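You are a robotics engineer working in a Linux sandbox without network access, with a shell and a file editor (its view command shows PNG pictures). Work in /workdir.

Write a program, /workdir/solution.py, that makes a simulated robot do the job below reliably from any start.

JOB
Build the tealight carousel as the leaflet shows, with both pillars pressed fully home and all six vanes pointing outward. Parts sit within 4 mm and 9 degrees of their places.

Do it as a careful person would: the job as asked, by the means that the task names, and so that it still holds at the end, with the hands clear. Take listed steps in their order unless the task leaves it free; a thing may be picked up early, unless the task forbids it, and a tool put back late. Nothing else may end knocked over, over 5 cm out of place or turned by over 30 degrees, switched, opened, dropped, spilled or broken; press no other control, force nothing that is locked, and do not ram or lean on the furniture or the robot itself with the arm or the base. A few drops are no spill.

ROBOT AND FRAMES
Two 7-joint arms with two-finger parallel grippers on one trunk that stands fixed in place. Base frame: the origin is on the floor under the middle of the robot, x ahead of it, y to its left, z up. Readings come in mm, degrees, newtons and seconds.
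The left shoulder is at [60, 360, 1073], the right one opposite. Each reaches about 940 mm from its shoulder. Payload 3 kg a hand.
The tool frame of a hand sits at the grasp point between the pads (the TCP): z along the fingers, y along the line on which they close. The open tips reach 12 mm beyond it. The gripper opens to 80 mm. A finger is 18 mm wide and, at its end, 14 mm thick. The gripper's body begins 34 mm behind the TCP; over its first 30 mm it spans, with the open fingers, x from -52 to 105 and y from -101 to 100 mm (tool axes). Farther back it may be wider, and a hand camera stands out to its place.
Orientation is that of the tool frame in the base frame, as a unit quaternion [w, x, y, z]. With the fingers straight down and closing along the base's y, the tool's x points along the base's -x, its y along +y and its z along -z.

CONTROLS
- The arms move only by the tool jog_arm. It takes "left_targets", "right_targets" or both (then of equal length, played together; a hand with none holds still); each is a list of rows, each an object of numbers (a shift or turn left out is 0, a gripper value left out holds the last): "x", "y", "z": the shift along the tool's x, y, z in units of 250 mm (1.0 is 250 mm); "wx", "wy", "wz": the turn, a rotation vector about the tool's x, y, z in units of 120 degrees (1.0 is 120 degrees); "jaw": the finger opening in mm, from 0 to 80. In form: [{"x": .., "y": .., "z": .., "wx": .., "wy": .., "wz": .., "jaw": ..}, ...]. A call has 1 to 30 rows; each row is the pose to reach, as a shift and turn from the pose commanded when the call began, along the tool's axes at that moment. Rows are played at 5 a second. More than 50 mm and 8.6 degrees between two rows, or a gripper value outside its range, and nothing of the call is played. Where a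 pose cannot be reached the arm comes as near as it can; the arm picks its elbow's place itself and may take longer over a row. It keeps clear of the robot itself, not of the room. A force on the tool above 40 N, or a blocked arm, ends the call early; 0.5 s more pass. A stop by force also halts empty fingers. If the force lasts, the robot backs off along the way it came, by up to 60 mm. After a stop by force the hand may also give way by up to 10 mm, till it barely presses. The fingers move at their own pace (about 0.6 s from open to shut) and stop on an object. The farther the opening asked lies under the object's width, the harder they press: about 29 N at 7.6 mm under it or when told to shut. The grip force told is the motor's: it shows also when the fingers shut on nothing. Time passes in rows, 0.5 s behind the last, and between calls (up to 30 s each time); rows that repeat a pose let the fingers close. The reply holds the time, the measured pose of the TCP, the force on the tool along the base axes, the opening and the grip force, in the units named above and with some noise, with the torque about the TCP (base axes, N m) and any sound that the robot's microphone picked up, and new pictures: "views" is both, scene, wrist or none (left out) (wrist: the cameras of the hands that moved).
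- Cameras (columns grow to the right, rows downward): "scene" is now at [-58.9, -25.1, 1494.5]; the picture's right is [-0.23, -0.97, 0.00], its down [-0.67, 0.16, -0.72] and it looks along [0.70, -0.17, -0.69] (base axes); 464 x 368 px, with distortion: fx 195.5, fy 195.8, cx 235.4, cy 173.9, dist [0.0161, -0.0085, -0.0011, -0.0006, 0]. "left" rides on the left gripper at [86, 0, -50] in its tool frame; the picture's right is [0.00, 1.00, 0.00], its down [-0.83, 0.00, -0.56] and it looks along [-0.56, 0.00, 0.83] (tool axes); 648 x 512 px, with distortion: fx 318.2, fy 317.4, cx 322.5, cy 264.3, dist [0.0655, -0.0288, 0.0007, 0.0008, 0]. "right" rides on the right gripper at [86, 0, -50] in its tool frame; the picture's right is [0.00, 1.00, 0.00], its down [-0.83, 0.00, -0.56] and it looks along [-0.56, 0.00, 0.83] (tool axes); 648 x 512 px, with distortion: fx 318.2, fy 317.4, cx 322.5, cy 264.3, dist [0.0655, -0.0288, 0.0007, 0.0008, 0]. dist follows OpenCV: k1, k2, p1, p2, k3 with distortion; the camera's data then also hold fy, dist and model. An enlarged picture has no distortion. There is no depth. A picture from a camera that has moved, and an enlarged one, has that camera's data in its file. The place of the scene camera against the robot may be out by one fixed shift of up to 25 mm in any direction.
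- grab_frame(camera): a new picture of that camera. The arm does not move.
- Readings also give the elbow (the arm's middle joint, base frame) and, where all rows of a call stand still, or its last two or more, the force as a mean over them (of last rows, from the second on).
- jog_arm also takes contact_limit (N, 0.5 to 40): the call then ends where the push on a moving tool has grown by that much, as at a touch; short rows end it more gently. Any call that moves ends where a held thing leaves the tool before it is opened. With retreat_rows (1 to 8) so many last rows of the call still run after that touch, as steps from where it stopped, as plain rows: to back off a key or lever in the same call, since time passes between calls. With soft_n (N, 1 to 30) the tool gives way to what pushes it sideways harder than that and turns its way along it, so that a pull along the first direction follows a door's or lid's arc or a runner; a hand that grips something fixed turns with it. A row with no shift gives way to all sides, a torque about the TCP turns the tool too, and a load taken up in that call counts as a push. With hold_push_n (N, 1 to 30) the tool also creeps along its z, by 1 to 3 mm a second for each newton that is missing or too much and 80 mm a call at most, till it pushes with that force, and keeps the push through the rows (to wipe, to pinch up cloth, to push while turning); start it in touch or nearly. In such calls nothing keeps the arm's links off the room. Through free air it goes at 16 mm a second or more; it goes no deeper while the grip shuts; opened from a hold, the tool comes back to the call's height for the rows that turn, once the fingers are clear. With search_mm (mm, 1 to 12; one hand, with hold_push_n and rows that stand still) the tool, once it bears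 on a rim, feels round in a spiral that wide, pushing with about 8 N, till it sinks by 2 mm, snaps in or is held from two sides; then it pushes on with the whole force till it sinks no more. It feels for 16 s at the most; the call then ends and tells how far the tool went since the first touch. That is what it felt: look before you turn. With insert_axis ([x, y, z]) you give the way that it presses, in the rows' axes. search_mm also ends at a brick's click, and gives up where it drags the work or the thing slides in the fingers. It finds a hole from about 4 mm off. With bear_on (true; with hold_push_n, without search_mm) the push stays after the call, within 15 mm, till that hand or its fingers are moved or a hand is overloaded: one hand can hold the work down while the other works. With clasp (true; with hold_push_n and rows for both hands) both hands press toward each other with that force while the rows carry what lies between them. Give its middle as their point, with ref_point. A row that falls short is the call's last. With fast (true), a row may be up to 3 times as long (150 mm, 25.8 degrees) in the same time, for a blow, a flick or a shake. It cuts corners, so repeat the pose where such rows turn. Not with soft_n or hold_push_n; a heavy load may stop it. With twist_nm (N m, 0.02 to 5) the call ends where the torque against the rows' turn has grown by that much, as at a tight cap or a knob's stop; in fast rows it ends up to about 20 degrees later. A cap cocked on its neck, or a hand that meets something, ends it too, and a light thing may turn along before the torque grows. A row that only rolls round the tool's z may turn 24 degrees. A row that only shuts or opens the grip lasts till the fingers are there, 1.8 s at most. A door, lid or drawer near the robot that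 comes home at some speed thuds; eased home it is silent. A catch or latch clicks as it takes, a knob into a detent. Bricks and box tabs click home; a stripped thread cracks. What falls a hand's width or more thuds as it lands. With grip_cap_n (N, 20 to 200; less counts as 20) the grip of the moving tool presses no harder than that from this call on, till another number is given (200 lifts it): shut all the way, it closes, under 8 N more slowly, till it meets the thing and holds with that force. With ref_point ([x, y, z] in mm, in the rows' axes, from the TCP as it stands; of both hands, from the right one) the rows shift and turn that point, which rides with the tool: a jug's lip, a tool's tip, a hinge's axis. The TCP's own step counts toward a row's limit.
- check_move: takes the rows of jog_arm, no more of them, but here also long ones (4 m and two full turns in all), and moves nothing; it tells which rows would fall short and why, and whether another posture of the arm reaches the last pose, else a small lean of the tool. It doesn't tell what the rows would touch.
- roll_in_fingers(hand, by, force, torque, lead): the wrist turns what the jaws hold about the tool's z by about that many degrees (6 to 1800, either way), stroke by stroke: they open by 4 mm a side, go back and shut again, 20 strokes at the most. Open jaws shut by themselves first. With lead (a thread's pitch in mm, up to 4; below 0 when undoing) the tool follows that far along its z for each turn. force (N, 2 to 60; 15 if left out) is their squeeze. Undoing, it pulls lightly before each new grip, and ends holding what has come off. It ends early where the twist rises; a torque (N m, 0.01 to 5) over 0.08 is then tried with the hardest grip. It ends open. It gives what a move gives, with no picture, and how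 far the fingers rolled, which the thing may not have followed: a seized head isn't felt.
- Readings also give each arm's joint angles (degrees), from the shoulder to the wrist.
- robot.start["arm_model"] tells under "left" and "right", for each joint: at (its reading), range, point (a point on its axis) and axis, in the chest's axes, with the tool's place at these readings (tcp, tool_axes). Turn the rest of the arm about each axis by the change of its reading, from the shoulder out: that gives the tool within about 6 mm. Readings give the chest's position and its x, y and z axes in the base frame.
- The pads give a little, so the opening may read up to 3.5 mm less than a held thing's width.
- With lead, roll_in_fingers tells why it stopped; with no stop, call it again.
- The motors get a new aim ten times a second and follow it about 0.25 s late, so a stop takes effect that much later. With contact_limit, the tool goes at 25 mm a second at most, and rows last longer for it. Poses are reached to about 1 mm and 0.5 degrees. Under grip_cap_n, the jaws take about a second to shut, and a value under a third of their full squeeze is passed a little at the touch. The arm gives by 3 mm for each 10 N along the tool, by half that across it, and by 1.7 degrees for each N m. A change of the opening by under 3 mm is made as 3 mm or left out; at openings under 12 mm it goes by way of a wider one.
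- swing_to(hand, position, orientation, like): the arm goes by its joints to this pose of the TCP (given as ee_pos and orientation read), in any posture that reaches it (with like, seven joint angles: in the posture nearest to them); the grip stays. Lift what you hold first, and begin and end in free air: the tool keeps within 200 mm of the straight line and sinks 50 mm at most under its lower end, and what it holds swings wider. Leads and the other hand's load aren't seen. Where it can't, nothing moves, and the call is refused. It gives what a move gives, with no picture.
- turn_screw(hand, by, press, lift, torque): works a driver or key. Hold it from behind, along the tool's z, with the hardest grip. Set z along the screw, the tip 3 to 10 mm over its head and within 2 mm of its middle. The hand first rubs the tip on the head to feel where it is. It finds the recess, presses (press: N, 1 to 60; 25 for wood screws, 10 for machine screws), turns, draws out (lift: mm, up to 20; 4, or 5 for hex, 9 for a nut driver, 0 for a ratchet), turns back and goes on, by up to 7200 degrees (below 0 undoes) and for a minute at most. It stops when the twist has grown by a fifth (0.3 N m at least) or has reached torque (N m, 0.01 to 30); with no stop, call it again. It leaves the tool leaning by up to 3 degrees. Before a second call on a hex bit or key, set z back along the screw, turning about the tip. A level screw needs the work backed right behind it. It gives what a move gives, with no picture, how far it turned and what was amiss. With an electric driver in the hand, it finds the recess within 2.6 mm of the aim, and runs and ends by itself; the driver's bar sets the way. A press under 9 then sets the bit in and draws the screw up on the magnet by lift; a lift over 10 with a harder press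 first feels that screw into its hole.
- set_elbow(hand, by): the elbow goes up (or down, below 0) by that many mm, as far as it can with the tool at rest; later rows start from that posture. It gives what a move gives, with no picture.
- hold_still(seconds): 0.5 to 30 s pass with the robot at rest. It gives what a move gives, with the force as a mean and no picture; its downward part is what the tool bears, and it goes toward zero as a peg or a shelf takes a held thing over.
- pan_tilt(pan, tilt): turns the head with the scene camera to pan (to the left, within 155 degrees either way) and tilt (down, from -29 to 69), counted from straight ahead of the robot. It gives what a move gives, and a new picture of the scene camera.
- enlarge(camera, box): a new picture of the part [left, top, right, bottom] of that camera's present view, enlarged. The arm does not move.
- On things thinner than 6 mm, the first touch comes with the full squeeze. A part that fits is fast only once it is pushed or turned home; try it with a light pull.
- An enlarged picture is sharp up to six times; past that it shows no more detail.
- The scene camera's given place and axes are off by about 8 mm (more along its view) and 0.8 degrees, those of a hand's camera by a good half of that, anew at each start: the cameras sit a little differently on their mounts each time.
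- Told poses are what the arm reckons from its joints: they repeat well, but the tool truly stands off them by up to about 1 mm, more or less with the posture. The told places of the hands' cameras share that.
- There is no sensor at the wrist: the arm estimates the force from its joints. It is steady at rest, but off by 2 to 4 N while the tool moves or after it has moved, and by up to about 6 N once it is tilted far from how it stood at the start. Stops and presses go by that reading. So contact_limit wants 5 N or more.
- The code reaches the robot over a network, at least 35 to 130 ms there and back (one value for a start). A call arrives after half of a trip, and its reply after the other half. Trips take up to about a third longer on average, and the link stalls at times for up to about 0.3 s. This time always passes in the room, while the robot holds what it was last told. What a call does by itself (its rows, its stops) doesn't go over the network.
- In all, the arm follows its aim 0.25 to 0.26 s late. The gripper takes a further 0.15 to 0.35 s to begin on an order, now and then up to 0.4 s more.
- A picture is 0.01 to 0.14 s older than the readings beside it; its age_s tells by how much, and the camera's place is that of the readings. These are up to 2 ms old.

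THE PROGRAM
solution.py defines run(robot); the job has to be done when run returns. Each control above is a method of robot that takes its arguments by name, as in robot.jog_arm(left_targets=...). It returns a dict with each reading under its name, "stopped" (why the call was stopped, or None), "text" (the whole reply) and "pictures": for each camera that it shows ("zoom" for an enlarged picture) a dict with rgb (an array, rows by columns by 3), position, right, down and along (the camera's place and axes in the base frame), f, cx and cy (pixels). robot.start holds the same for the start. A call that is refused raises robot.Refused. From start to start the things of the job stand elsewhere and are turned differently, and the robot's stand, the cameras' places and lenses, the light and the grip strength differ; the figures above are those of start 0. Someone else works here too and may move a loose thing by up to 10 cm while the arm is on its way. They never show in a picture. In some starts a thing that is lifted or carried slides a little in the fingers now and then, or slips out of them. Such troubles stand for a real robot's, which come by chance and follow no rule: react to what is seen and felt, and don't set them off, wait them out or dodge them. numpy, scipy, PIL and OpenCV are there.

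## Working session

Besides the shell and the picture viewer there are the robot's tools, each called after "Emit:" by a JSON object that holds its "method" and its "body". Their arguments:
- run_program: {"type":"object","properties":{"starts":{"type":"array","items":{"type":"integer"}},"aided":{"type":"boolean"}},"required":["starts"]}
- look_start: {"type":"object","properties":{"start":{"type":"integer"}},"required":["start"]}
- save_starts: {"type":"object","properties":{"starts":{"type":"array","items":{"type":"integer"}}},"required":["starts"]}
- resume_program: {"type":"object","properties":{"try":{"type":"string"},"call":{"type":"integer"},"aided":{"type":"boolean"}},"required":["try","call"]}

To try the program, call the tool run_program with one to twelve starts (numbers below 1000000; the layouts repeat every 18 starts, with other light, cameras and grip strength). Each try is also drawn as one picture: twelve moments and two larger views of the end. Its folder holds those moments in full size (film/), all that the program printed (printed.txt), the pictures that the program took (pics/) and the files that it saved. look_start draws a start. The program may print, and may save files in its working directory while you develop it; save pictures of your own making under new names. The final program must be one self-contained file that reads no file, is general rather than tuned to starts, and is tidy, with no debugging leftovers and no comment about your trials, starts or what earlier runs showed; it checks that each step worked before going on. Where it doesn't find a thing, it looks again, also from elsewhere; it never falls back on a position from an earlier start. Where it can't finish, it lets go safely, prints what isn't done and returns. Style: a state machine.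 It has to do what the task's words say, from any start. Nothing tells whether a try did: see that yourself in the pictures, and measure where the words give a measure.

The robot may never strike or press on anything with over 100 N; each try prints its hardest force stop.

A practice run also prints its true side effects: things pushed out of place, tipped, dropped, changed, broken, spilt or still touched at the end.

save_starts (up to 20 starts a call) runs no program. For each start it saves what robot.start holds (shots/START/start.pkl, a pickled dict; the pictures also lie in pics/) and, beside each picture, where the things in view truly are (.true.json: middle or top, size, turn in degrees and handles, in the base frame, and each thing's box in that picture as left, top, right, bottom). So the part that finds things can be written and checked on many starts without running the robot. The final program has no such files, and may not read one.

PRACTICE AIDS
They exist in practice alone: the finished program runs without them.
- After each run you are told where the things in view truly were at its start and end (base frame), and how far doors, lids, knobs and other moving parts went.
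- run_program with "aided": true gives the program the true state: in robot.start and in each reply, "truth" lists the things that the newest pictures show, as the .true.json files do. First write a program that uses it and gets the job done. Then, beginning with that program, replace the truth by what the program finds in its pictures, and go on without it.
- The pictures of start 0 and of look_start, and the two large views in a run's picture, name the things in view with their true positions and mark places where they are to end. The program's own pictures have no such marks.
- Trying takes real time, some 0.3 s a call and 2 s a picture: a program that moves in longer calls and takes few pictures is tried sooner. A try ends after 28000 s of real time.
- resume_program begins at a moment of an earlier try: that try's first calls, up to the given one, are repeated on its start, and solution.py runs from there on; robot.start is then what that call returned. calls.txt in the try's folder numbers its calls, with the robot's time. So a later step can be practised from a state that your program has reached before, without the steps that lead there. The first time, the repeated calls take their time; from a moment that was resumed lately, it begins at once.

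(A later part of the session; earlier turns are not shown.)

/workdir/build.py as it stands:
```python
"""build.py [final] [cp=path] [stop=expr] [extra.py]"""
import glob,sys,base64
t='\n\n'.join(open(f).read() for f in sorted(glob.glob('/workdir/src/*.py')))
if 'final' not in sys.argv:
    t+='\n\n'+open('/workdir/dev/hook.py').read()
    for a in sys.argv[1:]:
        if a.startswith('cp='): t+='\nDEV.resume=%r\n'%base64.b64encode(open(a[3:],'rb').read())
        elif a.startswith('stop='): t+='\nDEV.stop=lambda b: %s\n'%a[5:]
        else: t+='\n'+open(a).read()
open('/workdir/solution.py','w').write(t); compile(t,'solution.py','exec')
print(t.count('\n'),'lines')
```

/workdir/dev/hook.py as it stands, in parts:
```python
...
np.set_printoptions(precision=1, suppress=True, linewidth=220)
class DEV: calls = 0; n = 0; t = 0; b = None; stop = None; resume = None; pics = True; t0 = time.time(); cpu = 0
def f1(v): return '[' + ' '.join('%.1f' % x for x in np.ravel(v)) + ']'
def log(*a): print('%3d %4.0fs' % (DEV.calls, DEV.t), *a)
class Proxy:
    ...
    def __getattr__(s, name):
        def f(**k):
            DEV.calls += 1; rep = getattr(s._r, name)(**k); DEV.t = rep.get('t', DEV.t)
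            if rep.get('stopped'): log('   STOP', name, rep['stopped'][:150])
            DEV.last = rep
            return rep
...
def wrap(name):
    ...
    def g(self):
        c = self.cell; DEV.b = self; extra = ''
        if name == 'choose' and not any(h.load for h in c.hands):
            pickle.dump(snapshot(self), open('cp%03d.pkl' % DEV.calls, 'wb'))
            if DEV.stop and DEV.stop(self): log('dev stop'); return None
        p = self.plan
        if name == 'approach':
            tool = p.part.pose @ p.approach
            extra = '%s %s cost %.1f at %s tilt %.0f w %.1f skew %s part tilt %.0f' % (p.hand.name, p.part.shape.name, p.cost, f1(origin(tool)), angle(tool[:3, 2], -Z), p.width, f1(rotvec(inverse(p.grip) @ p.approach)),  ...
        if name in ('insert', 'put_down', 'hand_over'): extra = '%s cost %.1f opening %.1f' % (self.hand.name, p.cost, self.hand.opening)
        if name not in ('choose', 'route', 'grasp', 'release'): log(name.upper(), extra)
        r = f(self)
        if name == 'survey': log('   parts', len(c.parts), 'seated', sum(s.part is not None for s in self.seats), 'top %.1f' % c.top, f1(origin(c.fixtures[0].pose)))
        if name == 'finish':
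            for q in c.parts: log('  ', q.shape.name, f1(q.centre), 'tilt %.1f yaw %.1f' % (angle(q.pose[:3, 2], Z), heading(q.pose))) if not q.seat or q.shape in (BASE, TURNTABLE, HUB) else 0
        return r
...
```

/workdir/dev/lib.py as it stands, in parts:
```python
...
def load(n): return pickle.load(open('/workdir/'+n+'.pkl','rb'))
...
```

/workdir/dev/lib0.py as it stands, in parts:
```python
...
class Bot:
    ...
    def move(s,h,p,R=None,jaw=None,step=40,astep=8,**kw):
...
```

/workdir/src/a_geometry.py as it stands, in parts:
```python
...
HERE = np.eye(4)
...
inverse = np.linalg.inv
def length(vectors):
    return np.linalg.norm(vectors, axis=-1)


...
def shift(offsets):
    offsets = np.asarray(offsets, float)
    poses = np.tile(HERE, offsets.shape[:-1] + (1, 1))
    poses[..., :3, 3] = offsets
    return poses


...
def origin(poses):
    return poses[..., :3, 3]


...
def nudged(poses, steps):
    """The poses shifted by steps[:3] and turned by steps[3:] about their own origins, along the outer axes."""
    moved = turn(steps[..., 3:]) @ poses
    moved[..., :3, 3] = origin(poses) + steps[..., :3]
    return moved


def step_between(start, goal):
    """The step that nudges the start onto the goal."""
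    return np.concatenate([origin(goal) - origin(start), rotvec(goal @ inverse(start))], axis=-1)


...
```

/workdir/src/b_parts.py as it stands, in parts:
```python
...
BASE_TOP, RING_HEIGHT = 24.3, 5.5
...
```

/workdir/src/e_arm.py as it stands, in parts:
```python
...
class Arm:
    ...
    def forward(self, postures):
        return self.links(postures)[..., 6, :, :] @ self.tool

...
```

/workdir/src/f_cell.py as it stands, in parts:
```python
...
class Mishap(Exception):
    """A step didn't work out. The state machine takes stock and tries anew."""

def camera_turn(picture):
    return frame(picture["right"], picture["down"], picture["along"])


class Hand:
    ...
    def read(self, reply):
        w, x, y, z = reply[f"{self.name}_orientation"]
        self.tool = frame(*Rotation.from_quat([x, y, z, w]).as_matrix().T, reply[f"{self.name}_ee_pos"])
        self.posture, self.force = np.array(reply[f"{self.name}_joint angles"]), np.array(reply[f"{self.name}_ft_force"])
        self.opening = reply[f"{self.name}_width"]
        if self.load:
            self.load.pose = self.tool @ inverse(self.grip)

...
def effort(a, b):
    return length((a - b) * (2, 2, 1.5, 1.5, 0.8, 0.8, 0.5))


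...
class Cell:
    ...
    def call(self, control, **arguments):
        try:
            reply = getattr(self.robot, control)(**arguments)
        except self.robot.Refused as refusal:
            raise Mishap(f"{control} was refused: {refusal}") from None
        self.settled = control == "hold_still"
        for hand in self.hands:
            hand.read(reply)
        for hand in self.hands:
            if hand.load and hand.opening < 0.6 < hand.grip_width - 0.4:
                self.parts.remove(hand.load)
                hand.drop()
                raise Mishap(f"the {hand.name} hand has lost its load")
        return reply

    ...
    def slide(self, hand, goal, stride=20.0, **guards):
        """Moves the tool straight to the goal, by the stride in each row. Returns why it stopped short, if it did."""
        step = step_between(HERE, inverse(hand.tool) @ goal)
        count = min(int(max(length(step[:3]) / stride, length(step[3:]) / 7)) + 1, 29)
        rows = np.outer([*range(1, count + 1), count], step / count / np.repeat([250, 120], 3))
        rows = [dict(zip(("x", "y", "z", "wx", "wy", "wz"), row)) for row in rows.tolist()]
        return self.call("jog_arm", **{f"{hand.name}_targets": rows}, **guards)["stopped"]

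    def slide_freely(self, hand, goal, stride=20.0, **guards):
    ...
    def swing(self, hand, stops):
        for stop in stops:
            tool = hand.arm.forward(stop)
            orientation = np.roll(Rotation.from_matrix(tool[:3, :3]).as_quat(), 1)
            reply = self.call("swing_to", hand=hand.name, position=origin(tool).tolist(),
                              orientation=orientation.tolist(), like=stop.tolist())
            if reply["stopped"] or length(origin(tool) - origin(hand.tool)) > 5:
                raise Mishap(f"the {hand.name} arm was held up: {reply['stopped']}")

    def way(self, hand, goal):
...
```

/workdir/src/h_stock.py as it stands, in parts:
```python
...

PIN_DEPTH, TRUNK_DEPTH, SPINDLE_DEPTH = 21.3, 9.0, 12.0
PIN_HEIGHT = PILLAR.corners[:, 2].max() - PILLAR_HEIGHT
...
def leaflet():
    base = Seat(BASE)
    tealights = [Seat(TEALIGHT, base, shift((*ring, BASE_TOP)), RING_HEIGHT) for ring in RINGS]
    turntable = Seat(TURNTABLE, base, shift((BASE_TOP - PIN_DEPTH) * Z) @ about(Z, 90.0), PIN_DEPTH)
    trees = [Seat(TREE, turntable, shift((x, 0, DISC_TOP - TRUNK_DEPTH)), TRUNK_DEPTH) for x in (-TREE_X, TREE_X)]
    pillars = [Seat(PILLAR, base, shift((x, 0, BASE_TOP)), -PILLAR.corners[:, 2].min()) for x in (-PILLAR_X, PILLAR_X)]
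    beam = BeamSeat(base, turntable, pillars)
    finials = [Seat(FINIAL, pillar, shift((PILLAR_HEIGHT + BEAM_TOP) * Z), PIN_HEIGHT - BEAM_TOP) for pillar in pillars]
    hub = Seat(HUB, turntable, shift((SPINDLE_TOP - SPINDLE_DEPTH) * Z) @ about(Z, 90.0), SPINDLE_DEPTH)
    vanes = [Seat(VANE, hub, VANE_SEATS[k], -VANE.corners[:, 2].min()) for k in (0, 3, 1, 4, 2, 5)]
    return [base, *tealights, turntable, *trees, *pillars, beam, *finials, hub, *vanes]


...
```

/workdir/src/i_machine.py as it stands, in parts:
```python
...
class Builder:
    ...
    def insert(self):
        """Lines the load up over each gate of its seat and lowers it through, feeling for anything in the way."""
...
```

```bash
cd /workdir && python3 - <<'EOF'
import re
def sub(f,a,b):
    t=open(f).read(); assert t.count(a)==1,(f,a,t.count(a)); open(f,'w').write(t.replace(a,b))
sub('src/h_stock.py','PIN_DEPTH, TRUNK_DEPTH, SPINDLE_DEPTH = 21.3, 9.0, 12.0','RING_DEPTH, PIN_DEPTH, TRUNK_DEPTH, SPINDLE_DEPTH = 4.5, 20.7, 9.0, 12.0')
sub('src/h_stock.py','shift((*ring, BASE_TOP)), RING_HEIGHT)','shift((*ring, BASE_TOP + RING_HEIGHT - RING_DEPTH)), RING_DEPTH)')
sub('src/f_cell.py','''        step = step_between(HERE, inverse(hand.tool) @ goal)
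        count = min(int(max(length(step[:3]) / stride, length(step[3:]) / 7)) + 1, 29)
        rows = np.outer([*range(1, count + 1), count], step / count / np.repeat([250, 120], 3))
        rows = [dict(zip(("x", "y", "z", "wx", "wy", "wz"), row)) for row in rows.tolist()]
        return self.call("jog_arm", **{f"{hand.name}_targets": rows}, **guards)["stopped"]
''','''        step = step_between(hand.tool, goal)
        count = min(int(max(length(step[:3]) / stride, length(step[3:]) / 7)) + 1, 29)
        return self.jog(hand, nudged(hand.tool, np.outer([*range(1, count + 1), count], step / count)), **guards)

    def jog(self, hand, tools, **guards):
        rows = step_between(HERE, inverse(hand.tool) @ tools) / np.repeat([250, 120], 3)
        rows = [dict(zip(("x", "y", "z", "wx", "wy", "wz"), row)) for row in rows.tolist()]
        return self.call("jog_arm", **{f"{hand.name}_targets": rows}, **guards)["stopped"]
''')
sub('src/a_geometry.py','moved[..., :3, 3] = origin(poses) + steps[..., :3]','moved[..., :3, 3] = origin(poses) + steps[..., :3]')
sub('src/f_cell.py','''        for stop in stops:
            tool = hand.arm.forward(stop)
            orientation = np.roll(Rotation.from_matrix(tool[:3, :3]).as_quat(), 1)
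            reply = self.call("swing_to", hand=hand.name, position=origin(tool).tolist(),
                              orientation=orientation.tolist(), like=stop.tolist())
            if reply["stopped"] or length(origin(tool) - origin(hand.tool)) > 5:
                raise Mishap(f"the {hand.name} arm was held up: {reply['stopped']}")
''','''        """Takes the arm through the postures. Where the robot won't swing, the tool is jogged along the same line."""
        for stop in stops:
            tool = hand.arm.forward(stop)
            orientation = np.roll(Rotation.from_matrix(tool[:3, :3]).as_quat(), 1)
            for share in (0.25, 0.4, 0.6, 1):
                try:
                    stopped = self.call("swing_to", hand=hand.name, position=origin(tool).tolist(),
                                        orientation=orientation.tolist(), like=stop.tolist())["stopped"]
                    break
                except Refusal:
                    end = hand.posture + share * (stop - hand.posture)
                    count = min(int(effort(hand.posture, end) / 3) + 2, 30)
                    stopped = self.jog(hand, hand.arm.forward(np.linspace(hand.posture, end, count + 1)[1:]))
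                if stopped:
                    break
            if stopped or length(origin(tool) - origin(hand.tool)) > 5:
                raise Mishap(f"the {hand.name} arm was held up: {stopped}")
''')
sub('src/f_cell.py','''def camera_turn(''','''class Refusal(Mishap):
    """The robot wouldn't begin a move."""


def camera_turn(''')
sub('src/f_cell.py','raise Mishap(f"{control} was refused','raise Refusal(f"{control} was refused')
sub('dev/hook.py','''            DEV.calls += 1; rep = getattr(s._r, name)(**k); DEV.t = rep.get('t', DEV.t)''','''            try: rep = getattr(s._r, name)(**k)
            except s.Refused as e:
                log('   REFUSED', name, str(e)[:120], {a: np.round(b, 2).tolist() for a, b in k.items() if a in ('position', 'orientation', 'like')}, [(h.name, f1(h.posture)) for h in DEV.b.cell.hands]); raise
            DEV.calls += 1; DEV.t = rep.get('t', DEV.t)''')
EOF
python3 - <<'EOF'
import pickle
cp=pickle.load(open('/workdir/runs/012_start2/cp209.pkl','rb')); cp['calls']=208; pickle.dump(cp,open('/workdir/runs/012_start2/cp208.pkl','wb'))
EOF
python3 build.py cp=runs/012_start2/cp208.pkl 'stop=b.next_seat().shape is BEAM'
```

```text
2164 lines
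```

Emit:
{"method": "resume_program", "body": {"try": "012_start2", "call": 208}}

```text
start 2: the program ran to its end; ended at 1863 s after 1169 calls; force stops 0; side effects: none; picture: runs/013_start2/film.png
truly, at the start (base frame, mm): carousel base middle [818.0, -261.0, 755.0], turned 83.0 degrees; scented tealight middle [648.0, -100.0, 748.0], turned 48.0 degrees; scented tealight middle [705.0, 44.0, 748.0], turned -167.0 degrees; scented tealight middle [637.0, 114.0, 748.0], turned -112.0 degrees; scented tealight middle [573.0, -88.0, 748.0], turned 51.0 degrees; finial middle [658.0, -348.0, 753.0], turned 1.0 degrees; fir tree middle [775.0, -93.0, 772.0], turned -16.0 degrees; finial middle [563.0, -227.0, 753.0], turned -26.0 degrees; fir tree middle [841.0, 38.0, 772.0], turned -147.0 degrees; turntable middle [863.0, -131.0, 833.0], turned -169.0 degrees; cross beam middle [616.0, -236.0, 745.0], turned -99.0 degrees; rotor hub middle [621.0, 7.0, 760.0], turned -87.0 degrees; vane middle [581.0, -344.0, 750.0], turned 62.0 degrees; vane middle [672.0, -453.0, 764.0], turned -90.0 degrees; vane middle [724.0, -453.0, 764.0], turned -90.0 degrees; vane middle [776.0, -453.0, 764.0], turned -90.0 degrees
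truly, at the end (base frame, mm): carousel base middle [818.0, -261.0, 755.0], turned 83.0 degrees; scented tealight middle [884.0, -229.0, 772.0], turned -39.0 degrees; scented tealight middle [753.0, -293.0, 772.0], turned -57.0 degrees; scented tealight middle [874.0, -308.0, 772.0], turned -147.0 degrees; scented tealight middle [762.0, -213.0, 772.0], turned 31.0 degrees; finial middle [658.0, -348.0, 753.0], turned 1.0 degrees; fir tree middle [599.0, -98.0, 772.0], turned 86.0 degrees; finial middle [563.0, -227.0, 753.0], turned -26.0 degrees; fir tree middle [841.0, 38.0, 772.0], turned -147.0 degrees; turntable middle [816.0, -261.0, 849.0], turned -89.0 degrees; cross beam middle [616.0, -236.0, 745.0], turned -99.0 degrees; rotor hub middle [621.0, 7.0, 760.0], turned -87.0 degrees; vane middle [581.0, -344.0, 750.0], turned 62.0 degrees; vane middle [672.0, -453.0, 764.0], turned -90.0 degrees; vane middle [724.0, -453.0, 764.0], turned -90.0 degrees; vane middle [776.0, -453.0, 764.0], turned -90.0 degrees
 0.85 [-0.1 0.0 0.1 0.0 -0.1 0.0] misfit [1.0 13.5 0.1] drift [-0.0 0.3 -0.3]
1332 1787s    STOP jog_arm stopped in row 9 (right hand): the force on the tool changed by as much as was asked; the commanded pose now lies on the row's line, as far along as t
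1332 1787s    slide right off [0.2 0.3 4.4 0.0 -0.1 0.2] F [0.6 -0.1 0.3] [0.2 0.1 1.8]
1336 1790s    m181 turn 0.98 [-0.2 -0.1 -0.0 -0.1 -0.0 -0.1] | tree 0.80 [-0.0 -0.0 -0.0 0.0 0.1 0.0] misfit [0.2 12.5 0.0] drift [-0.1 0.2 -0.3]
1337 1792s    STOP jog_arm stopped in row 8 (right hand): the force on the tool changed by as much as was asked; the commanded pose now lies on the row's line, as far along as t
1337 1792s    slide right off [0.4 0.1 4.4 -0.0 -0.1 -0.3] F [0.0 -0.5 -0.9] [0.9 0.0 2.1]
While in state 'insert': the tree won't go in.
1338 1793s RECOVER 
1342 1798s    m182 tree 0.75 [-0.0 -0.0 -0.0 -0.1 0.1 -0.0] misfit [1.2 34.0 0.1] drift 
1342 1798s SURVEY 
1369 1842s    parts 20 seated 6 top 740.2 [794.5 -25.1 740.2]
1369 1842s PUT_DOWN right cost 6.3 opening 19.7
1372 1851s    m183 tree 0.93 [0.1 -0.2 -0.6 -0.5 0.9 -0.3] drift 
1373 1854s    STOP jog_arm stopped in row 12 (right hand): the force on the tool changed by as much as was asked; the commanded pose now lies on the row's line, as far along as 
1373 1854s    slide right off [0.2 0.0 1.5 0.1 -0.2 -0.2] F [1.2 0.7 -1.1] [1.7 1.2 1.9]
1375 1858s FINISH 
Not in place: tree, tree, pillar, pillar, beam, finial, finial, hub, vane, vane, vane, vane, vane, vane.
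1377 1863s    base [817.9 -260.9 755.0] tilt 0.1 yaw 82.7
1377 1863s    beam [615.9 -236.4 744.9] tilt 0.9 yaw 81.0
1377 1863s    pillar [749.7 -25.1 830.0] tilt 0.1 yaw -87.7
1377 1863s    pillar [689.6 -25.1 830.1] tilt 0.2 yaw -107.8
1377 1863s    turntable [815.8 -261.1 848.5] tilt 1.4 yaw -179.5
1377 1863s    hub [620.1 6.8 759.8] tilt 1.3 yaw 92.7
1377 1863s    finial [563.0 -226.5 753.4] tilt 2.6 yaw -140.0
1377 1863s    finial [657.3 -347.8 752.1] tilt 0.9 yaw -130.0
1377 1863s    tree [598.7 -97.8 773.1] tilt 0.2 yaw 54.4
1377 1863s    tree [840.7 37.9 771.6] tilt 0.5 yaw 174.2
1377 1863s    vane [827.9 -453.5 763.2] tilt 3.5 yaw -90.0
1377 1863s    vane [671.8 -453.2 763.7] tilt 3.6 yaw -90.1
1377 1863s    vane [775.9 -453.4 763.4] tilt 3.5 yaw -90.1
1377 1863s    vane [879.8 -453.6 763.4] tilt 3.8 yaw -89.9
1377 1863s    vane [580.2 -343.8 750.1] tilt 82.8 yaw 62.5
1377 1863s    vane [723.9 -453.3 763.6] tilt 3.6 yaw -90.0
1377 1863s end; real 1068 s, cpu 129 s, mishaps 15
```

```bash
cd /workdir && head -60 runs/013_start2/printed.txt | cut -c1-220
```

```text
209  322s APPROACH right tree cost 1.7 at [773.1 -95.6 780.5] tilt 30 w 21.0 skew [0.0 0.0 -0.0] part tilt 0
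216  333s    m030 tree 0.90 [-0.4 -0.2 1.0 -0.7 0.8 0.0] drift 
221  341s    m031 tree 0.82 [0.4 0.0 -0.2 0.3 -0.6 -0.2] drift 
221  341s INSERT right cost 1.3 opening 19.8
227  350s    m032 turn 0.97 [0.5 0.5 0.3 0.0 0.0 -0.1] | tree 0.80 [-0.4 0.1 0.5 -0.1 -2.7 -0.0] misfit [2.1 33.6 2.6] drift [0.1 0.3 -0.0]
231  354s    m033 turn 0.95 [0.0 -0.2 -0.0 0.0 0.0 0.1] | tree 0.79 [-0.1 0.0 0.0 0.1 0.2 -0.1] misfit [0.3 12.9 0.2] drift [0.1 0.1 -0.1]
232  356s    STOP jog_arm stopped in row 8 (right hand): the force on the tool changed by as much as was asked; the commanded pose now lies on the row's line, as far along as t
232  356s    slide right off [0.1 0.2 3.9 0.1 0.1 0.2] F [0.9 0.6 2.8] [0.1 -0.8 3.7]
236  359s    m034 turn 0.96 [0.0 -0.0 -0.1 -0.1 -1.2 -1.3] | tree 0.80 [0.1 -0.0 -0.1 0.0 -0.5 -0.0] misfit [0.3 13.4 0.9] drift [0.0 0.2 -0.2]
237  361s    STOP jog_arm stopped in row 9 (right hand): the force on the tool changed by as much as was asked; the commanded pose now lies on the row's line, as far along as t
237  361s    slide right off [0.5 -0.7 4.4 -0.1 -0.1 -0.1] F [0.6 -0.7 1.0] [0.2 0.2 2.8]
241  364s    m035 turn 0.95 [0.3 0.2 0.2 0.2 -0.1 0.0] | tree 0.77 [-0.1 0.0 0.1 0.0 0.4 -0.0] misfit [0.6 12.7 0.6] drift [0.1 0.2 -0.1]
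242  366s    STOP jog_arm stopped in row 8 (right hand): the force on the tool changed by as much as was asked; the commanded pose now lies on the row's line, as far along as t
242  366s    slide right off [0.1 0.0 4.3 0.1 0.4 0.0] F [0.4 -0.2 0.1] [-0.2 0.6 2.6]
246  369s    m036 turn 0.94 [0.1 -0.2 0.1 -0.1 -0.0 -0.5] | tree 0.76 [-0.1 0.0 0.1 0.0 -0.0 -0.1] misfit [0.5 12.9 0.2] drift [0.2 0.1 0.0]
247  371s    STOP jog_arm stopped in row 8 (right hand): the force on the tool changed by as much as was asked; the commanded pose now lies on the row's line, as far along as t
247  371s    slide right off [-0.3 1.2 4.2 -0.1 -0.2 0.0] F [0.4 -0.4 0.1] [0.2 -1.3 3.2]
While in state 'insert': the tree won't go in.
248  373s RECOVER 
252  377s    m037 tree 0.83 [0.3 0.0 -0.3 0.1 1.8 0.0] misfit [2.1 33.2 1.7] drift 
252  377s SURVEY 
279  415s    parts 20 seated 6 top 740.2 [794.5 -25.1 740.2]
279  415s INSERT right cost 1.5 opening 19.7
285  430s    m038 turn 0.97 [0.7 0.5 0.3 0.1 -0.1 0.0] | tree 0.82 [-0.3 0.0 0.5 -0.0 -2.1 -0.0] misfit [1.3 33.6 2.1] drift [0.1 0.2 -0.3]
289  433s    m039 turn 0.94 [0.2 0.1 0.1 0.0 0.0 0.2] | tree 0.78 [0.1 -0.0 -0.1 0.0 -0.9 -0.0] misfit [0.4 13.0 1.3] drift [0.2 0.1 -0.2]
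290  436s    slide right off [-0.0 0.4 4.1 0.1 0.0 -0.2] F [0.6 0.1 3.1] [-1.3 0.2 9.6]
291  437s    slide right off [-0.3 -0.5 -4.2 0.1 0.3 -0.2] F [-1.3 0.2 9.6] [0.8 0.6 1.0]
294  438s    m040 turn 0.97 [-0.2 0.1 -0.1 -0.1 1.0 0.2] | tree 0.82 [0.1 -0.0 -0.1 -0.0 -0.1 -0.0] misfit [0.9 8.6 0.9] drift [0.1 0.1 -0.2]
298  440s    m041 turn 0.96 [-0.0 -0.2 0.0 -0.1 0.3 -0.1] | tree 0.77 [-0.0 -0.0 0.0 -0.0 0.0 -0.0] misfit [0.5 12.8 0.3] drift [0.2 0.1 -0.2]
299  443s    STOP jog_arm stopped in row 7 (right hand): the force on the tool changed by as much as was asked; the commanded pose now lies on the row's line, as far along as t
299  443s    slide right off [0.2 -0.3 4.0 0.1 -0.3 0.2] F [0.5 0.0 1.6] [0.1 0.8 4.1]
303  445s    m042 turn 0.96 [0.1 -0.2 0.1 0.0 -0.9 -0.5] | tree 0.77 [0.1 -0.0 -0.0 -0.0 0.0 -0.0] misfit [0.2 13.3 1.1] drift [0.2 0.0 -0.2]
304  448s    slide right off [-0.1 0.7 3.9 -0.1 -0.0 -0.2] F [0.4 -0.3 1.6] [0.3 1.1 8.5]
305  449s    slide right off [-0.4 0.1 -4.3 -0.0 0.2 -0.2] F [0.3 1.1 8.5] [1.1 -0.3 0.5]
308  450s    m043 turn 0.96 [-0.2 0.2 -0.1 -0.0 0.8 0.4] | tree 0.81 [-0.0 -0.0 0.0 -0.0 -0.2 -0.0] misfit [0.5 8.5 0.8] drift [0.2 0.1 -0.2]
309  453s    STOP jog_arm stopped in row 6 (right hand): the force on the tool changed by as much as was asked; the commanded pose now lies on the row's line, as far along as t
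309  453s    slide right off [-0.3 -0.6 4.0 -0.1 -0.3 0.0] F [0.9 -0.2 0.6] [-0.3 -0.5 1.6]
While in state 'insert': the tree won't go in.
310  454s RECOVER 
314  459s    m044 tree 0.80 [0.1 0.0 -0.2 -0.0 2.3 0.0] misfit [1.5 33.7 2.3] drift 
314  459s SURVEY 
341  497s    parts 20 seated 6 top 740.2 [794.5 -25.1 740.2]
341  497s PUT_DOWN right cost 6.6 opening 19.7
344  506s    m045 tree 0.78 [0.3 -0.1 -0.3 -0.1 -1.0 0.2] drift 
345  509s    STOP jog_arm stopped in row 12 (right hand): the force on the tool changed by as much as was asked; the commanded pose now lies on the row's line, as far along as 
345  509s    slide right off [-0.3 0.0 1.7 0.5 -0.2 -0.2] F [0.5 1.2 1.1] [-0.1 -1.5 1.6]
347  513s APPROACH right tree cost 1.5 at [678.7 -122.2 782.1] tilt 20 w 21.0 skew [-0.0 -0.0 -0.0] part tilt 1
351  520s    m046 tree 1.00 [-0.3 1.3 0.1 -0.2 0.5 -0.5] drift 
356  528s    m047 tree 0.90 [0.0 0.1 0.5 -0.1 0.3 0.0] drift 
356  528s INSERT right cost 1.0 opening 19.6
362  537s    m048 turn 0.99 [0.0 0.6 0.0 0.1 -0.0 -0.0] | tree 0.76 [-0.1 -0.1 0.1 0.1 0.0 0.0] misfit [0.2 33.7 0.2] drift [-0.4 0.1 -0.3]
366  540s    m049 turn 0.97 [0.0 0.0 -0.1 0.2 0.1 0.2] | tree 0.74 [-0.0 0.0 0.0 -0.0 -0.0 0.0] misfit [0.2 13.3 0.1] drift [-0.3 0.1 -0.3]
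367  543s    STOP jog_arm stopped in row 9 (right hand): the force on the tool changed by as much as was asked; the commanded pose now lies on the row's line, as far along as t
367  543s    slide right off [0.2 0.5 4.9 0.1 -0.1 -0.1] F [0.5 0.2 1.4] [1.4 0.3 2.3]
371  546s    m050 turn 0.98 [0.1 0.1 -0.1 -0.2 -1.2 -0.8] | tree 0.71 [-0.1 0.0 0.1 0.1 -0.0 0.0] misfit [1.1 13.2 1.1] drift [-0.3 0.0 -0.3]
375  548s    m051 turn 0.97 [0.1 0.0 0.1 -0.0 -0.1 -0.1] | tree 0.73 [-0.0 0.0 0.0 0.0 -0.1 0.0] misfit [0.2 13.3 0.3] drift [-0.2 0.1 -0.3]
376  551s    STOP jog_arm stopped in row 9 (right hand): the force on the tool changed by as much as was asked; the commanded pose now lies on the row's line, as far along as t
376  551s    slide right off [0.3 0.7 5.7 -0.2 0.1 0.1] F [0.6 -0.4 1.3] [-0.4 0.1 2.3]
380  553s    m052 turn 0.98 [-0.0 -0.2 -0.0 0.2 1.0 -0.8] | tree 0.75 [0.0 -0.0 -0.0 -0.0 0.0 0.0] misfit [0.7 11.7 0.9] drift [-0.3 0.1 -0.3]
384  556s    m053 turn 0.98 [0.0 0.1 -0.0 0.0 0.1 -0.1] | tree 0.74 [-0.0 -0.0 -0.0 -0.1 0.1 -0.0] misfit [0.3 13.1 0.5] drift [-0.2 0.1 -0.3]
```

View /workdir/runs/013_start2/m033.jpg

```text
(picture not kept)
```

```bash
cd /workdir && grep "slide right off" runs/013_start2/printed.txt | awk '{print $8}' | sort -n | uniq -c | tr '\n' ';'; ls runs/013_start2/pics | sed -n 1,30p | tr '\n' ' '; du -sh runs
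```

```text
      1 -4.3;      1 -4.2;      1 -3.9;      1 -3.7;      1 -3.6;      2 -3.5;      2 -3.4;      3 -3.3;      2 -1.0;      2 -0.9;      1 -0.8;      1 -0.7;      1 -0.6;      2 -0.4;      1 -0.3;      1 0.1;      1 0.2;      1 0.6;      2 1.0;      2 1.3;      1 1.4;      1 1.5;      1 1.6;      2 1.7;      1 1.8;      1 1.9;      1 3.2;      1 3.3;      1 3.4;      4 3.5;      2 3.6;      5 3.7;      5 3.8;      3 3.9;      7 4.0;      5 4.1;      7 4.2;      4 4.3;      7 4.4;      1 4.5;      3 4.6;      1 4.9;      1 5.4;      1 5.6;      1 5.7;1001_zoom.json 1001_zoom.png 1002_zoom.json 1002_zoom.png 1005_zoom.json 1005_zoom.png 1006_zoom.json 1006_zoom.png 1010_zoom.json 1010_zoom.png 1011_zoom.json 1011_zoom.png 1015_zoom.json 1015_zoom.png 1016_zoom.json 1016_zoom.png 1020_zoom.json 1020_zoom.png 1021_zoom.json 1021_zoom.png 1024_zoom.json 1024_zoom.png 1025_zoom.json 1025_zoom.png 1032_zoom.json 1032_zoom.png 1035_zoom.json 1035_zoom.png 1038_zoom.json 1038_zoom.png 744M	runs
```

```bash
cd /workdir && cat > dev/ed.py <<'EOF'
def sub(f,a,b):
    f=f if '/' in f else [p for p in __import__('glob').glob('/workdir/src/'+f+'_*.py')][0]
    t=open(f).read(); assert t.count(a)==1,(f,a,t.count(a)); open(f,'w').write(t.replace(a,b))
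EOF
python3 - <<'EOF'
import sys; sys.path.insert(0,'dev')
from ed import sub
sub('h','4.5, 20.7, 9.0, 12.0','4.5, 20.7, 6.0, 12.0')
sub('dev/hook.py',"        p = self.plan\n","        if name == 'recover' and self.mishaps > DEV.most: log('dev stop: mishaps'); return None\n        p = self.plan\n")
sub('dev/hook.py',"class DEV: calls = 0;","class DEV: most = 0; calls = 0;")
sub('./build.py',"        else: t+=","        elif a.startswith('most='): t+='\\nDEV.most=%s\\n'%a[5:]\n        else: t+=")
sub('dev/hook.py',"log('   STOP', name, rep['stopped'][:150])","log('   STOP', name, rep['stopped'][:110].replace('the force on the tool changed by as much as was asked', 'contact').split(';')[0])")
EOF
rm -rf runs/013_start2/pics; python3 build.py cp=runs/012_start2/cp208.pkl 'stop=b.next_seat().shape is VANE'
```

```text
2165 lines
```

Emit:
{"method": "resume_program", "body": {"try": "012_start2", "call": 208}}

```text
start 2: the program ran to its end; ended at 628 s after 204 calls; force stops 0; side effects: tc bridge is still touched; picture: runs/014_start2/film.png
truly, at the start (base frame, mm): carousel base middle [818.0, -261.0, 755.0], turned 83.0 degrees; scented tealight middle [648.0, -100.0, 748.0], turned 48.0 degrees; scented tealight middle [705.0, 44.0, 748.0], turned -167.0 degrees; scented tealight middle [637.0, 114.0, 748.0], turned -112.0 degrees; scented tealight middle [573.0, -88.0, 748.0], turned 51.0 degrees; finial middle [658.0, -348.0, 753.0], turned 1.0 degrees; fir tree middle [775.0, -93.0, 772.0], turned -16.0 degrees; finial middle [563.0, -227.0, 753.0], turned -26.0 degrees; fir tree middle [841.0, 38.0, 772.0], turned -147.0 degrees; turntable middle [863.0, -131.0, 833.0], turned -169.0 degrees; cross beam middle [616.0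, -236.0, 745.0], turned -99.0 degrees; rotor hub middle [621.0, 7.0, 760.0], turned -87.0 degrees; vane middle [581.0, -344.0, 750.0], turned 62.0 degrees; vane middle [672.0, -453.0, 764.0], turned -90.0 degrees; vane middle [724.0, -453.0, 764.0], turned -90.0 degrees; vane middle [776.0, -453.0, 764.0], turned -90.0 degrees
truly, at the end (base frame, mm): carousel base middle [818.0, -261.0, 755.0], turned 83.0 degrees; scented tealight middle [883.0, -229.0, 772.0], turned -39.0 degrees; scented tealight middle [753.0, -293.0, 772.0], turned -57.0 degrees; scented tealight middle [873.0, -309.0, 772.0], turned -147.0 degrees; scented tealight middle [763.0, -213.0, 772.0], turned 31.0 degrees; finial middle [658.0, -348.0, 753.0], turned 1.0 degrees; fir tree middle [848.0, -265.0, 802.0], turned 100.0 degrees; finial middle [563.0, -227.0, 753.0], turned -26.0 degrees; fir tree middle [789.0, -258.0, 802.0], turned -42.0 degrees; turntable middle [818.0, -261.0, 849.0], turned 84.0 degrees; cross beam middle [818.0, -261.0, 984.0], turned -98.0 degrees; rotor hub middle [621.0, 7.0, 760.0], turned -87.0 degrees; vane middle [577.0, -341.0, 750.0], turned 74.0 degrees; vane middle [672.0, -453.0, 764.0], turned -90.0 degrees; vane middle [724.0, -453.0, 764.0], turned -90.0 degrees; vane middle [776.0, -453.0, 764.0], turned -90.0 degrees
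RESS 
346  533s    slide right off [-2.9 -0.8 -20.8 -0.3 1.1 -0.0] F [0.2 0.1 30.3] [1.5 0.8 0.9]
349  535s    m052 base 0.85 [0.0 -0.3 0.1 -0.0 0.0 0.0] | pill 0.97 [0.6 0.1 -2.3 0.1 0.1 -0.2] misfit [0.1 0.2 0.1] drift [-0.2 0.4 0.4]
349  535s APPROACH right pillar cost 0.2 at [690.0 -24.9 891.3] tilt 0 w 19.0 skew [0.0 0.0 -0.0] part tilt 0
356  545s    m053 pill 0.91 [0.1 1.0 0.1 0.1 -0.1 -0.5] drift 
361  553s    m054 pill 0.92 [0.0 -0.0 -0.2 -0.1 0.3 -0.0] drift 
361  553s INSERT right cost 0.1 opening 17.6
366  560s    m055 base 0.82 [0.0 0.3 0.0 0.0 -0.0 -0.1] | pill 0.93 [0.1 0.0 -0.1 -0.0 -0.0 -0.0] misfit [0.7 42.7 0.1] drift [0.1 0.0 0.0]
370  563s    m056 base 0.81 [-0.1 0.0 0.0 -0.0 -0.0 0.0] | pill 0.93 [0.1 0.0 -0.1 0.0 -0.1 -0.0] misfit [0.8 22.1 0.3] drift [-0.0 0.0 -0.1]
374  566s    m057 base 0.83 [0.0 -0.0 0.0 -0.0 -0.0 -0.0] | pill 0.94 [-0.0 -0.0 0.0 -0.0 -0.0 -0.0] misfit [0.3 22.1 0.2] drift [-0.0 -0.1 -0.1]
375  570s    slide right off [0.6 0.4 5.3 0.1 -0.4 0.1] F [1.8 -0.3 1.7] [0.1 1.3 11.8]
377  574s    slide right off [-0.0 -0.2 -5.1 -0.4 0.5 -0.0] F [0.4 0.7 2.8] [0.4 -0.2 -0.5]
380  575s    m058 base 0.82 [-0.1 0.1 0.0 -0.0 -0.0 0.1] | pill 0.95 [-1.4 -0.6 0.3 -0.3 0.6 0.0] misfit [0.1 4.8 0.3] drift [-0.0 0.3 0.1]
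380  575s PRESS 
383  581s    slide right off [-0.9 0.5 0.0 -0.0 -0.1 0.2] F [0.2 -0.9 0.7] [1.1 -1.0 1.7]
385  587s    slide right off [-2.1 -0.6 -19.7 -0.2 1.0 -0.0] F [-0.9 -1.7 29.8] [0.6 1.2 1.3]
388  588s    m059 base 0.73 [-0.1 -0.2 0.2 0.0 -0.0 -0.0] | pill 0.85 [-0.3 -0.5 -3.0 0.3 -0.0 0.1] misfit [0.3 1.6 0.2] drift [-0.5 0.4 -0.8]
388  588s PRESS 
393  600s    slide right off [-1.6 -0.2 -20.2 -0.5 1.0 0.0] F [-1.5 -0.8 34.0] [0.6 -1.1 0.6]
396  601s    m060 base 0.79 [-0.0 0.1 0.1 0.0 0.0 0.1] | pill 0.91 [0.1 0.4 -1.4 -0.1 0.1 0.2] misfit [0.2 0.1 0.3] drift [-0.3 0.5 -0.3]
396  601s APPROACH right beam cost 0.6 at [621.6 -199.9 755.1] tilt 1 w 21.6 skew [0.0 0.0 0.0] part tilt 1
401  609s    m061 beam 1.00 [0.5 0.5 0.2 -0.3 -0.0 -0.0] drift 
406  617s    m062 beam 0.92 [0.1 -0.0 0.4 -0.0 -0.2 -0.4] drift 
406  617s INSERT right cost 0.1 opening 21.4
412  628s    m063 turn 0.40 [0.0 0.0 0.0 -0.0 0.1 0.0] | pill 0.88 [0.1 0.2 -0.1 -0.1 0.0 0.0] | pill 0.00 [0.0 -0.0 0.0 -0.0 0.0 -0.0] | beam 0.87 [0.3 0.0 -0.2 -0.3 -0.2 -0.0] misfit [1.1 86.4 0.4] drift [0.3 0.2 0.1]
While in state 'insert': the pillar is not where it should be.
412  628s dev stop: mishaps
412  628s end; real 159 s, cpu 12 s, mishaps 1
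```

```bash
cd /workdir && cut -c1-200 runs/014_start2/printed.txt | head -52
```

```text
209  322s APPROACH right tree cost 1.5 at [773.1 -95.6 780.5] tilt 30 w 21.0 skew [0.0 0.0 -0.0] part tilt 0
216  333s    m030 tree 0.91 [-0.2 -0.2 1.0 -0.7 0.8 -0.1] drift 
221  342s    m031 tree 0.83 [0.4 0.1 0.1 0.4 -0.4 -0.3] drift 
221  342s INSERT right cost 0.9 opening 19.7
227  352s    m032 turn 0.98 [0.4 0.5 0.4 0.0 -0.0 0.1] | tree 0.82 [-0.5 0.1 0.6 -0.0 -2.3 -0.1] misfit [2.1 30.5 2.4] drift [0.2 0.3 -0.1]
231  355s    m033 turn 0.97 [-0.0 -0.1 -0.1 0.1 0.0 0.0] | tree 0.81 [-0.0 0.0 -0.0 0.1 -0.0 -0.1] misfit [0.4 9.9 0.1] drift [0.2 0.1 -0.1]
232  358s    slide right off [-0.4 -0.2 0.7 -0.1 0.0 0.1] F [1.5 0.5 3.0] [1.1 -0.2 4.8]
237  363s    m034 turn 0.97 [0.1 0.0 0.2 0.0 -1.3 -0.1] | tree 0.98 [-0.2 0.4 0.2 -0.1 -1.0 -0.3] misfit [0.2 0.5 0.4] drift [0.1 0.0 -0.2]
237  363s SPIN 
242  371s    m035 turn 0.97 [-0.3 0.0 -0.1 -0.1 -0.2 -0.4] drift 
250  388s    m036 turn 0.97 [0.3 -1.0 -0.0 -0.0 1.7 1.0] drift 
250  388s APPROACH left tree cost 5.0 at [837.5 37.7 781.1] tilt 25 w 21.0 skew [-6.5 0.0 -0.0] part tilt 0
255  395s    m037 tree 0.99 [-0.1 0.3 0.2 0.7 -0.4 0.5] drift 
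258  402s    slide left off [-0.4 1.0 -0.8 -0.0 0.0 0.1] F [-1.7 0.8 3.1] [-0.5 1.0 2.0]
260  404s    m038 tree 0.92 [0.6 0.3 -0.4 1.7 1.3 1.0] drift 
260  404s PUT_DOWN left cost 6.6 opening 19.8
266  411s    m039 tree 0.92 [-0.1 0.1 -0.2 0.1 0.6 0.1] drift 
267  414s    slide left off [-0.4 -0.6 1.3 0.2 -0.4 -0.1] F [-2.5 1.5 2.2] [-3.0 1.2 4.8]
269  418s APPROACH right tree cost 1.4 at [609.9 -96.5 781.8] tilt 20 w 21.0 skew [-0.0 0.0 0.0] part tilt 0
276  430s    m040 tree 1.00 [0.2 -0.1 0.2 -0.7 0.6 0.7] drift 
281  438s    m041 tree 0.92 [0.1 0.1 -0.4 0.1 0.3 0.1] drift 
281  438s INSERT right cost 1.1 opening 19.8
287  447s    m042 turn 0.97 [-0.2 0.5 -0.0 -0.1 0.0 -0.1] | tree 0.85 [-0.1 0.1 0.3 0.2 -0.4 0.1] misfit [0.7 31.0 0.5] drift [0.1 0.1 -0.1]
291  450s    m043 turn 0.95 [-0.2 -0.2 -0.1 0.1 0.0 0.4] | tree 0.80 [-0.1 0.1 0.2 0.2 -0.3 0.1] misfit [0.3 9.8 0.8] drift [-0.0 0.1 -0.1]
292  452s    slide right off [0.1 0.6 0.4 -0.2 0.1 -0.3] F [0.9 0.3 1.8] [-0.6 -0.3 3.2]
297  458s    m044 turn 0.97 [0.1 0.5 -0.1 0.0 -0.5 0.1] | tree 0.90 [0.2 -0.2 0.8 -0.3 -1.0 0.0] misfit [0.5 0.7 0.7] drift [-0.1 0.2 -0.3]
297  458s APPROACH right pillar cost 0.2 at [749.9 -25.0 891.2] tilt 0 w 19.0 skew [0.0 0.0 0.0] part tilt 0
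303  467s    m045 pill 0.91 [0.1 1.0 0.2 0.0 0.1 -0.2] drift 
308  475s    m046 pill 0.94 [0.0 -0.0 -0.4 -0.5 0.0 -0.0] drift 
308  475s INSERT right cost 0.1 opening 17.6
315  483s    m047 base 0.87 [0.4 -0.0 0.1 -0.0 0.0 0.0] | pill 0.97 [0.3 -0.0 -0.1 0.1 -0.1 0.0] misfit [0.1 42.7 0.3] drift [0.0 0.4 -0.1]
319  486s    m048 base 0.89 [0.2 0.2 0.1 -0.0 0.0 -0.0] | pill 0.96 [0.1 0.0 -0.1 0.1 -0.0 0.1] misfit [0.1 21.9 0.1] drift [0.1 0.5 -0.1]
320  490s    slide right off [-0.1 -0.3 5.6 0.2 0.1 0.1] F [1.0 -0.8 -0.1] [-0.4 1.4 9.7]
322  494s    slide right off [-0.5 -0.0 -5.9 0.0 0.0 0.0] F [0.9 0.3 1.3] [1.0 0.7 0.2]
325  495s    m049 base 0.87 [-0.2 -0.1 -0.0 -0.0 0.0 0.0] | pill 0.98 [0.2 -0.2 0.1 -0.1 -0.3 -0.2] misfit [0.1 4.9 0.2] drift [-0.1 0.5 0.1]
325  495s PRESS 
330  508s    slide right off [-2.5 -0.3 -21.1 -0.1 1.0 0.0] F [0.0 -0.7 30.0] [1.2 -1.4 0.4]
333  509s    m050 base 0.81 [0.0 -0.2 0.0 -0.0 0.0 0.0] | pill 0.76 [-0.3 -0.5 -0.9 -0.1 0.2 -0.1] misfit [0.3 3.9 0.1] drift [-0.2 0.1 -0.2]
333  509s PRESS 
338  521s    slide right off [-1.6 0.2 -18.9 -0.2 1.0 0.0] F [-0.4 -1.2 29.3] [1.0 -0.2 1.4]
341  522s    m051 base 0.82 [0.1 0.2 0.1 -0.0 0.0 0.0] | pill 0.84 [-0.1 0.1 -1.2 -0.0 -0.2 0.2] misfit [0.6 2.6 0.1] drift [-0.3 0.1 -0.3]
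341  522s PRESS 
346  533s    slide right off [-2.9 -0.8 -20.8 -0.3 1.1 -0.0] F [0.2 0.1 30.3] [1.5 0.8 0.9]
349  535s    m052 base 0.85 [0.0 -0.3 0.1 -0.0 0.0 0.0] | pill 0.97 [0.6 0.1 -2.3 0.1 0.1 -0.2] misfit [0.1 0.2 0.1] drift [-0.2 0.4 0.4]
349  535s APPROACH right pillar cost 0.2 at [690.0 -24.9 891.3] tilt 0 w 19.0 skew [0.0 0.0 -0.0] part tilt 0
356  545s    m053 pill 0.91 [0.1 1.0 0.1 0.1 -0.1 -0.5] drift 
361  553s    m054 pill 0.92 [0.0 -0.0 -0.2 -0.1 0.3 -0.0] drift 
361  553s INSERT right cost 0.1 opening 17.6
366  560s    m055 base 0.82 [0.0 0.3 0.0 0.0 -0.0 -0.1] | pill 0.93 [0.1 0.0 -0.1 -0.0 -0.0 -0.0] misfit [0.7 42.7 0.1] drift [0.1 0.0 0.0]
370  563s    m056 base 0.81 [-0.1 0.0 0.0 -0.0 -0.0 0.0] | pill 0.93 [0.1 0.0 -0.1 0.0 -0.1 -0.0] misfit [0.8 22.1 0.3] drift [-0.0 0.0 -0.1]
374  566s    m057 base 0.83 [0.0 -0.0 0.0 -0.0 -0.0 -0.0] | pill 0.94 [-0.0 -0.0 0.0 -0.0 -0.0 -0.0] misfit [0.3 22.1 0.2] drift [-0.0 -0.1 -0.1]
375  570s    slide right off [0.6 0.4 5.3 0.1 -0.4 0.1] F [1.8 -0.3 1.7] [0.1 1.3 11.8]
```

View /workdir/runs/014_start2/m063.jpg

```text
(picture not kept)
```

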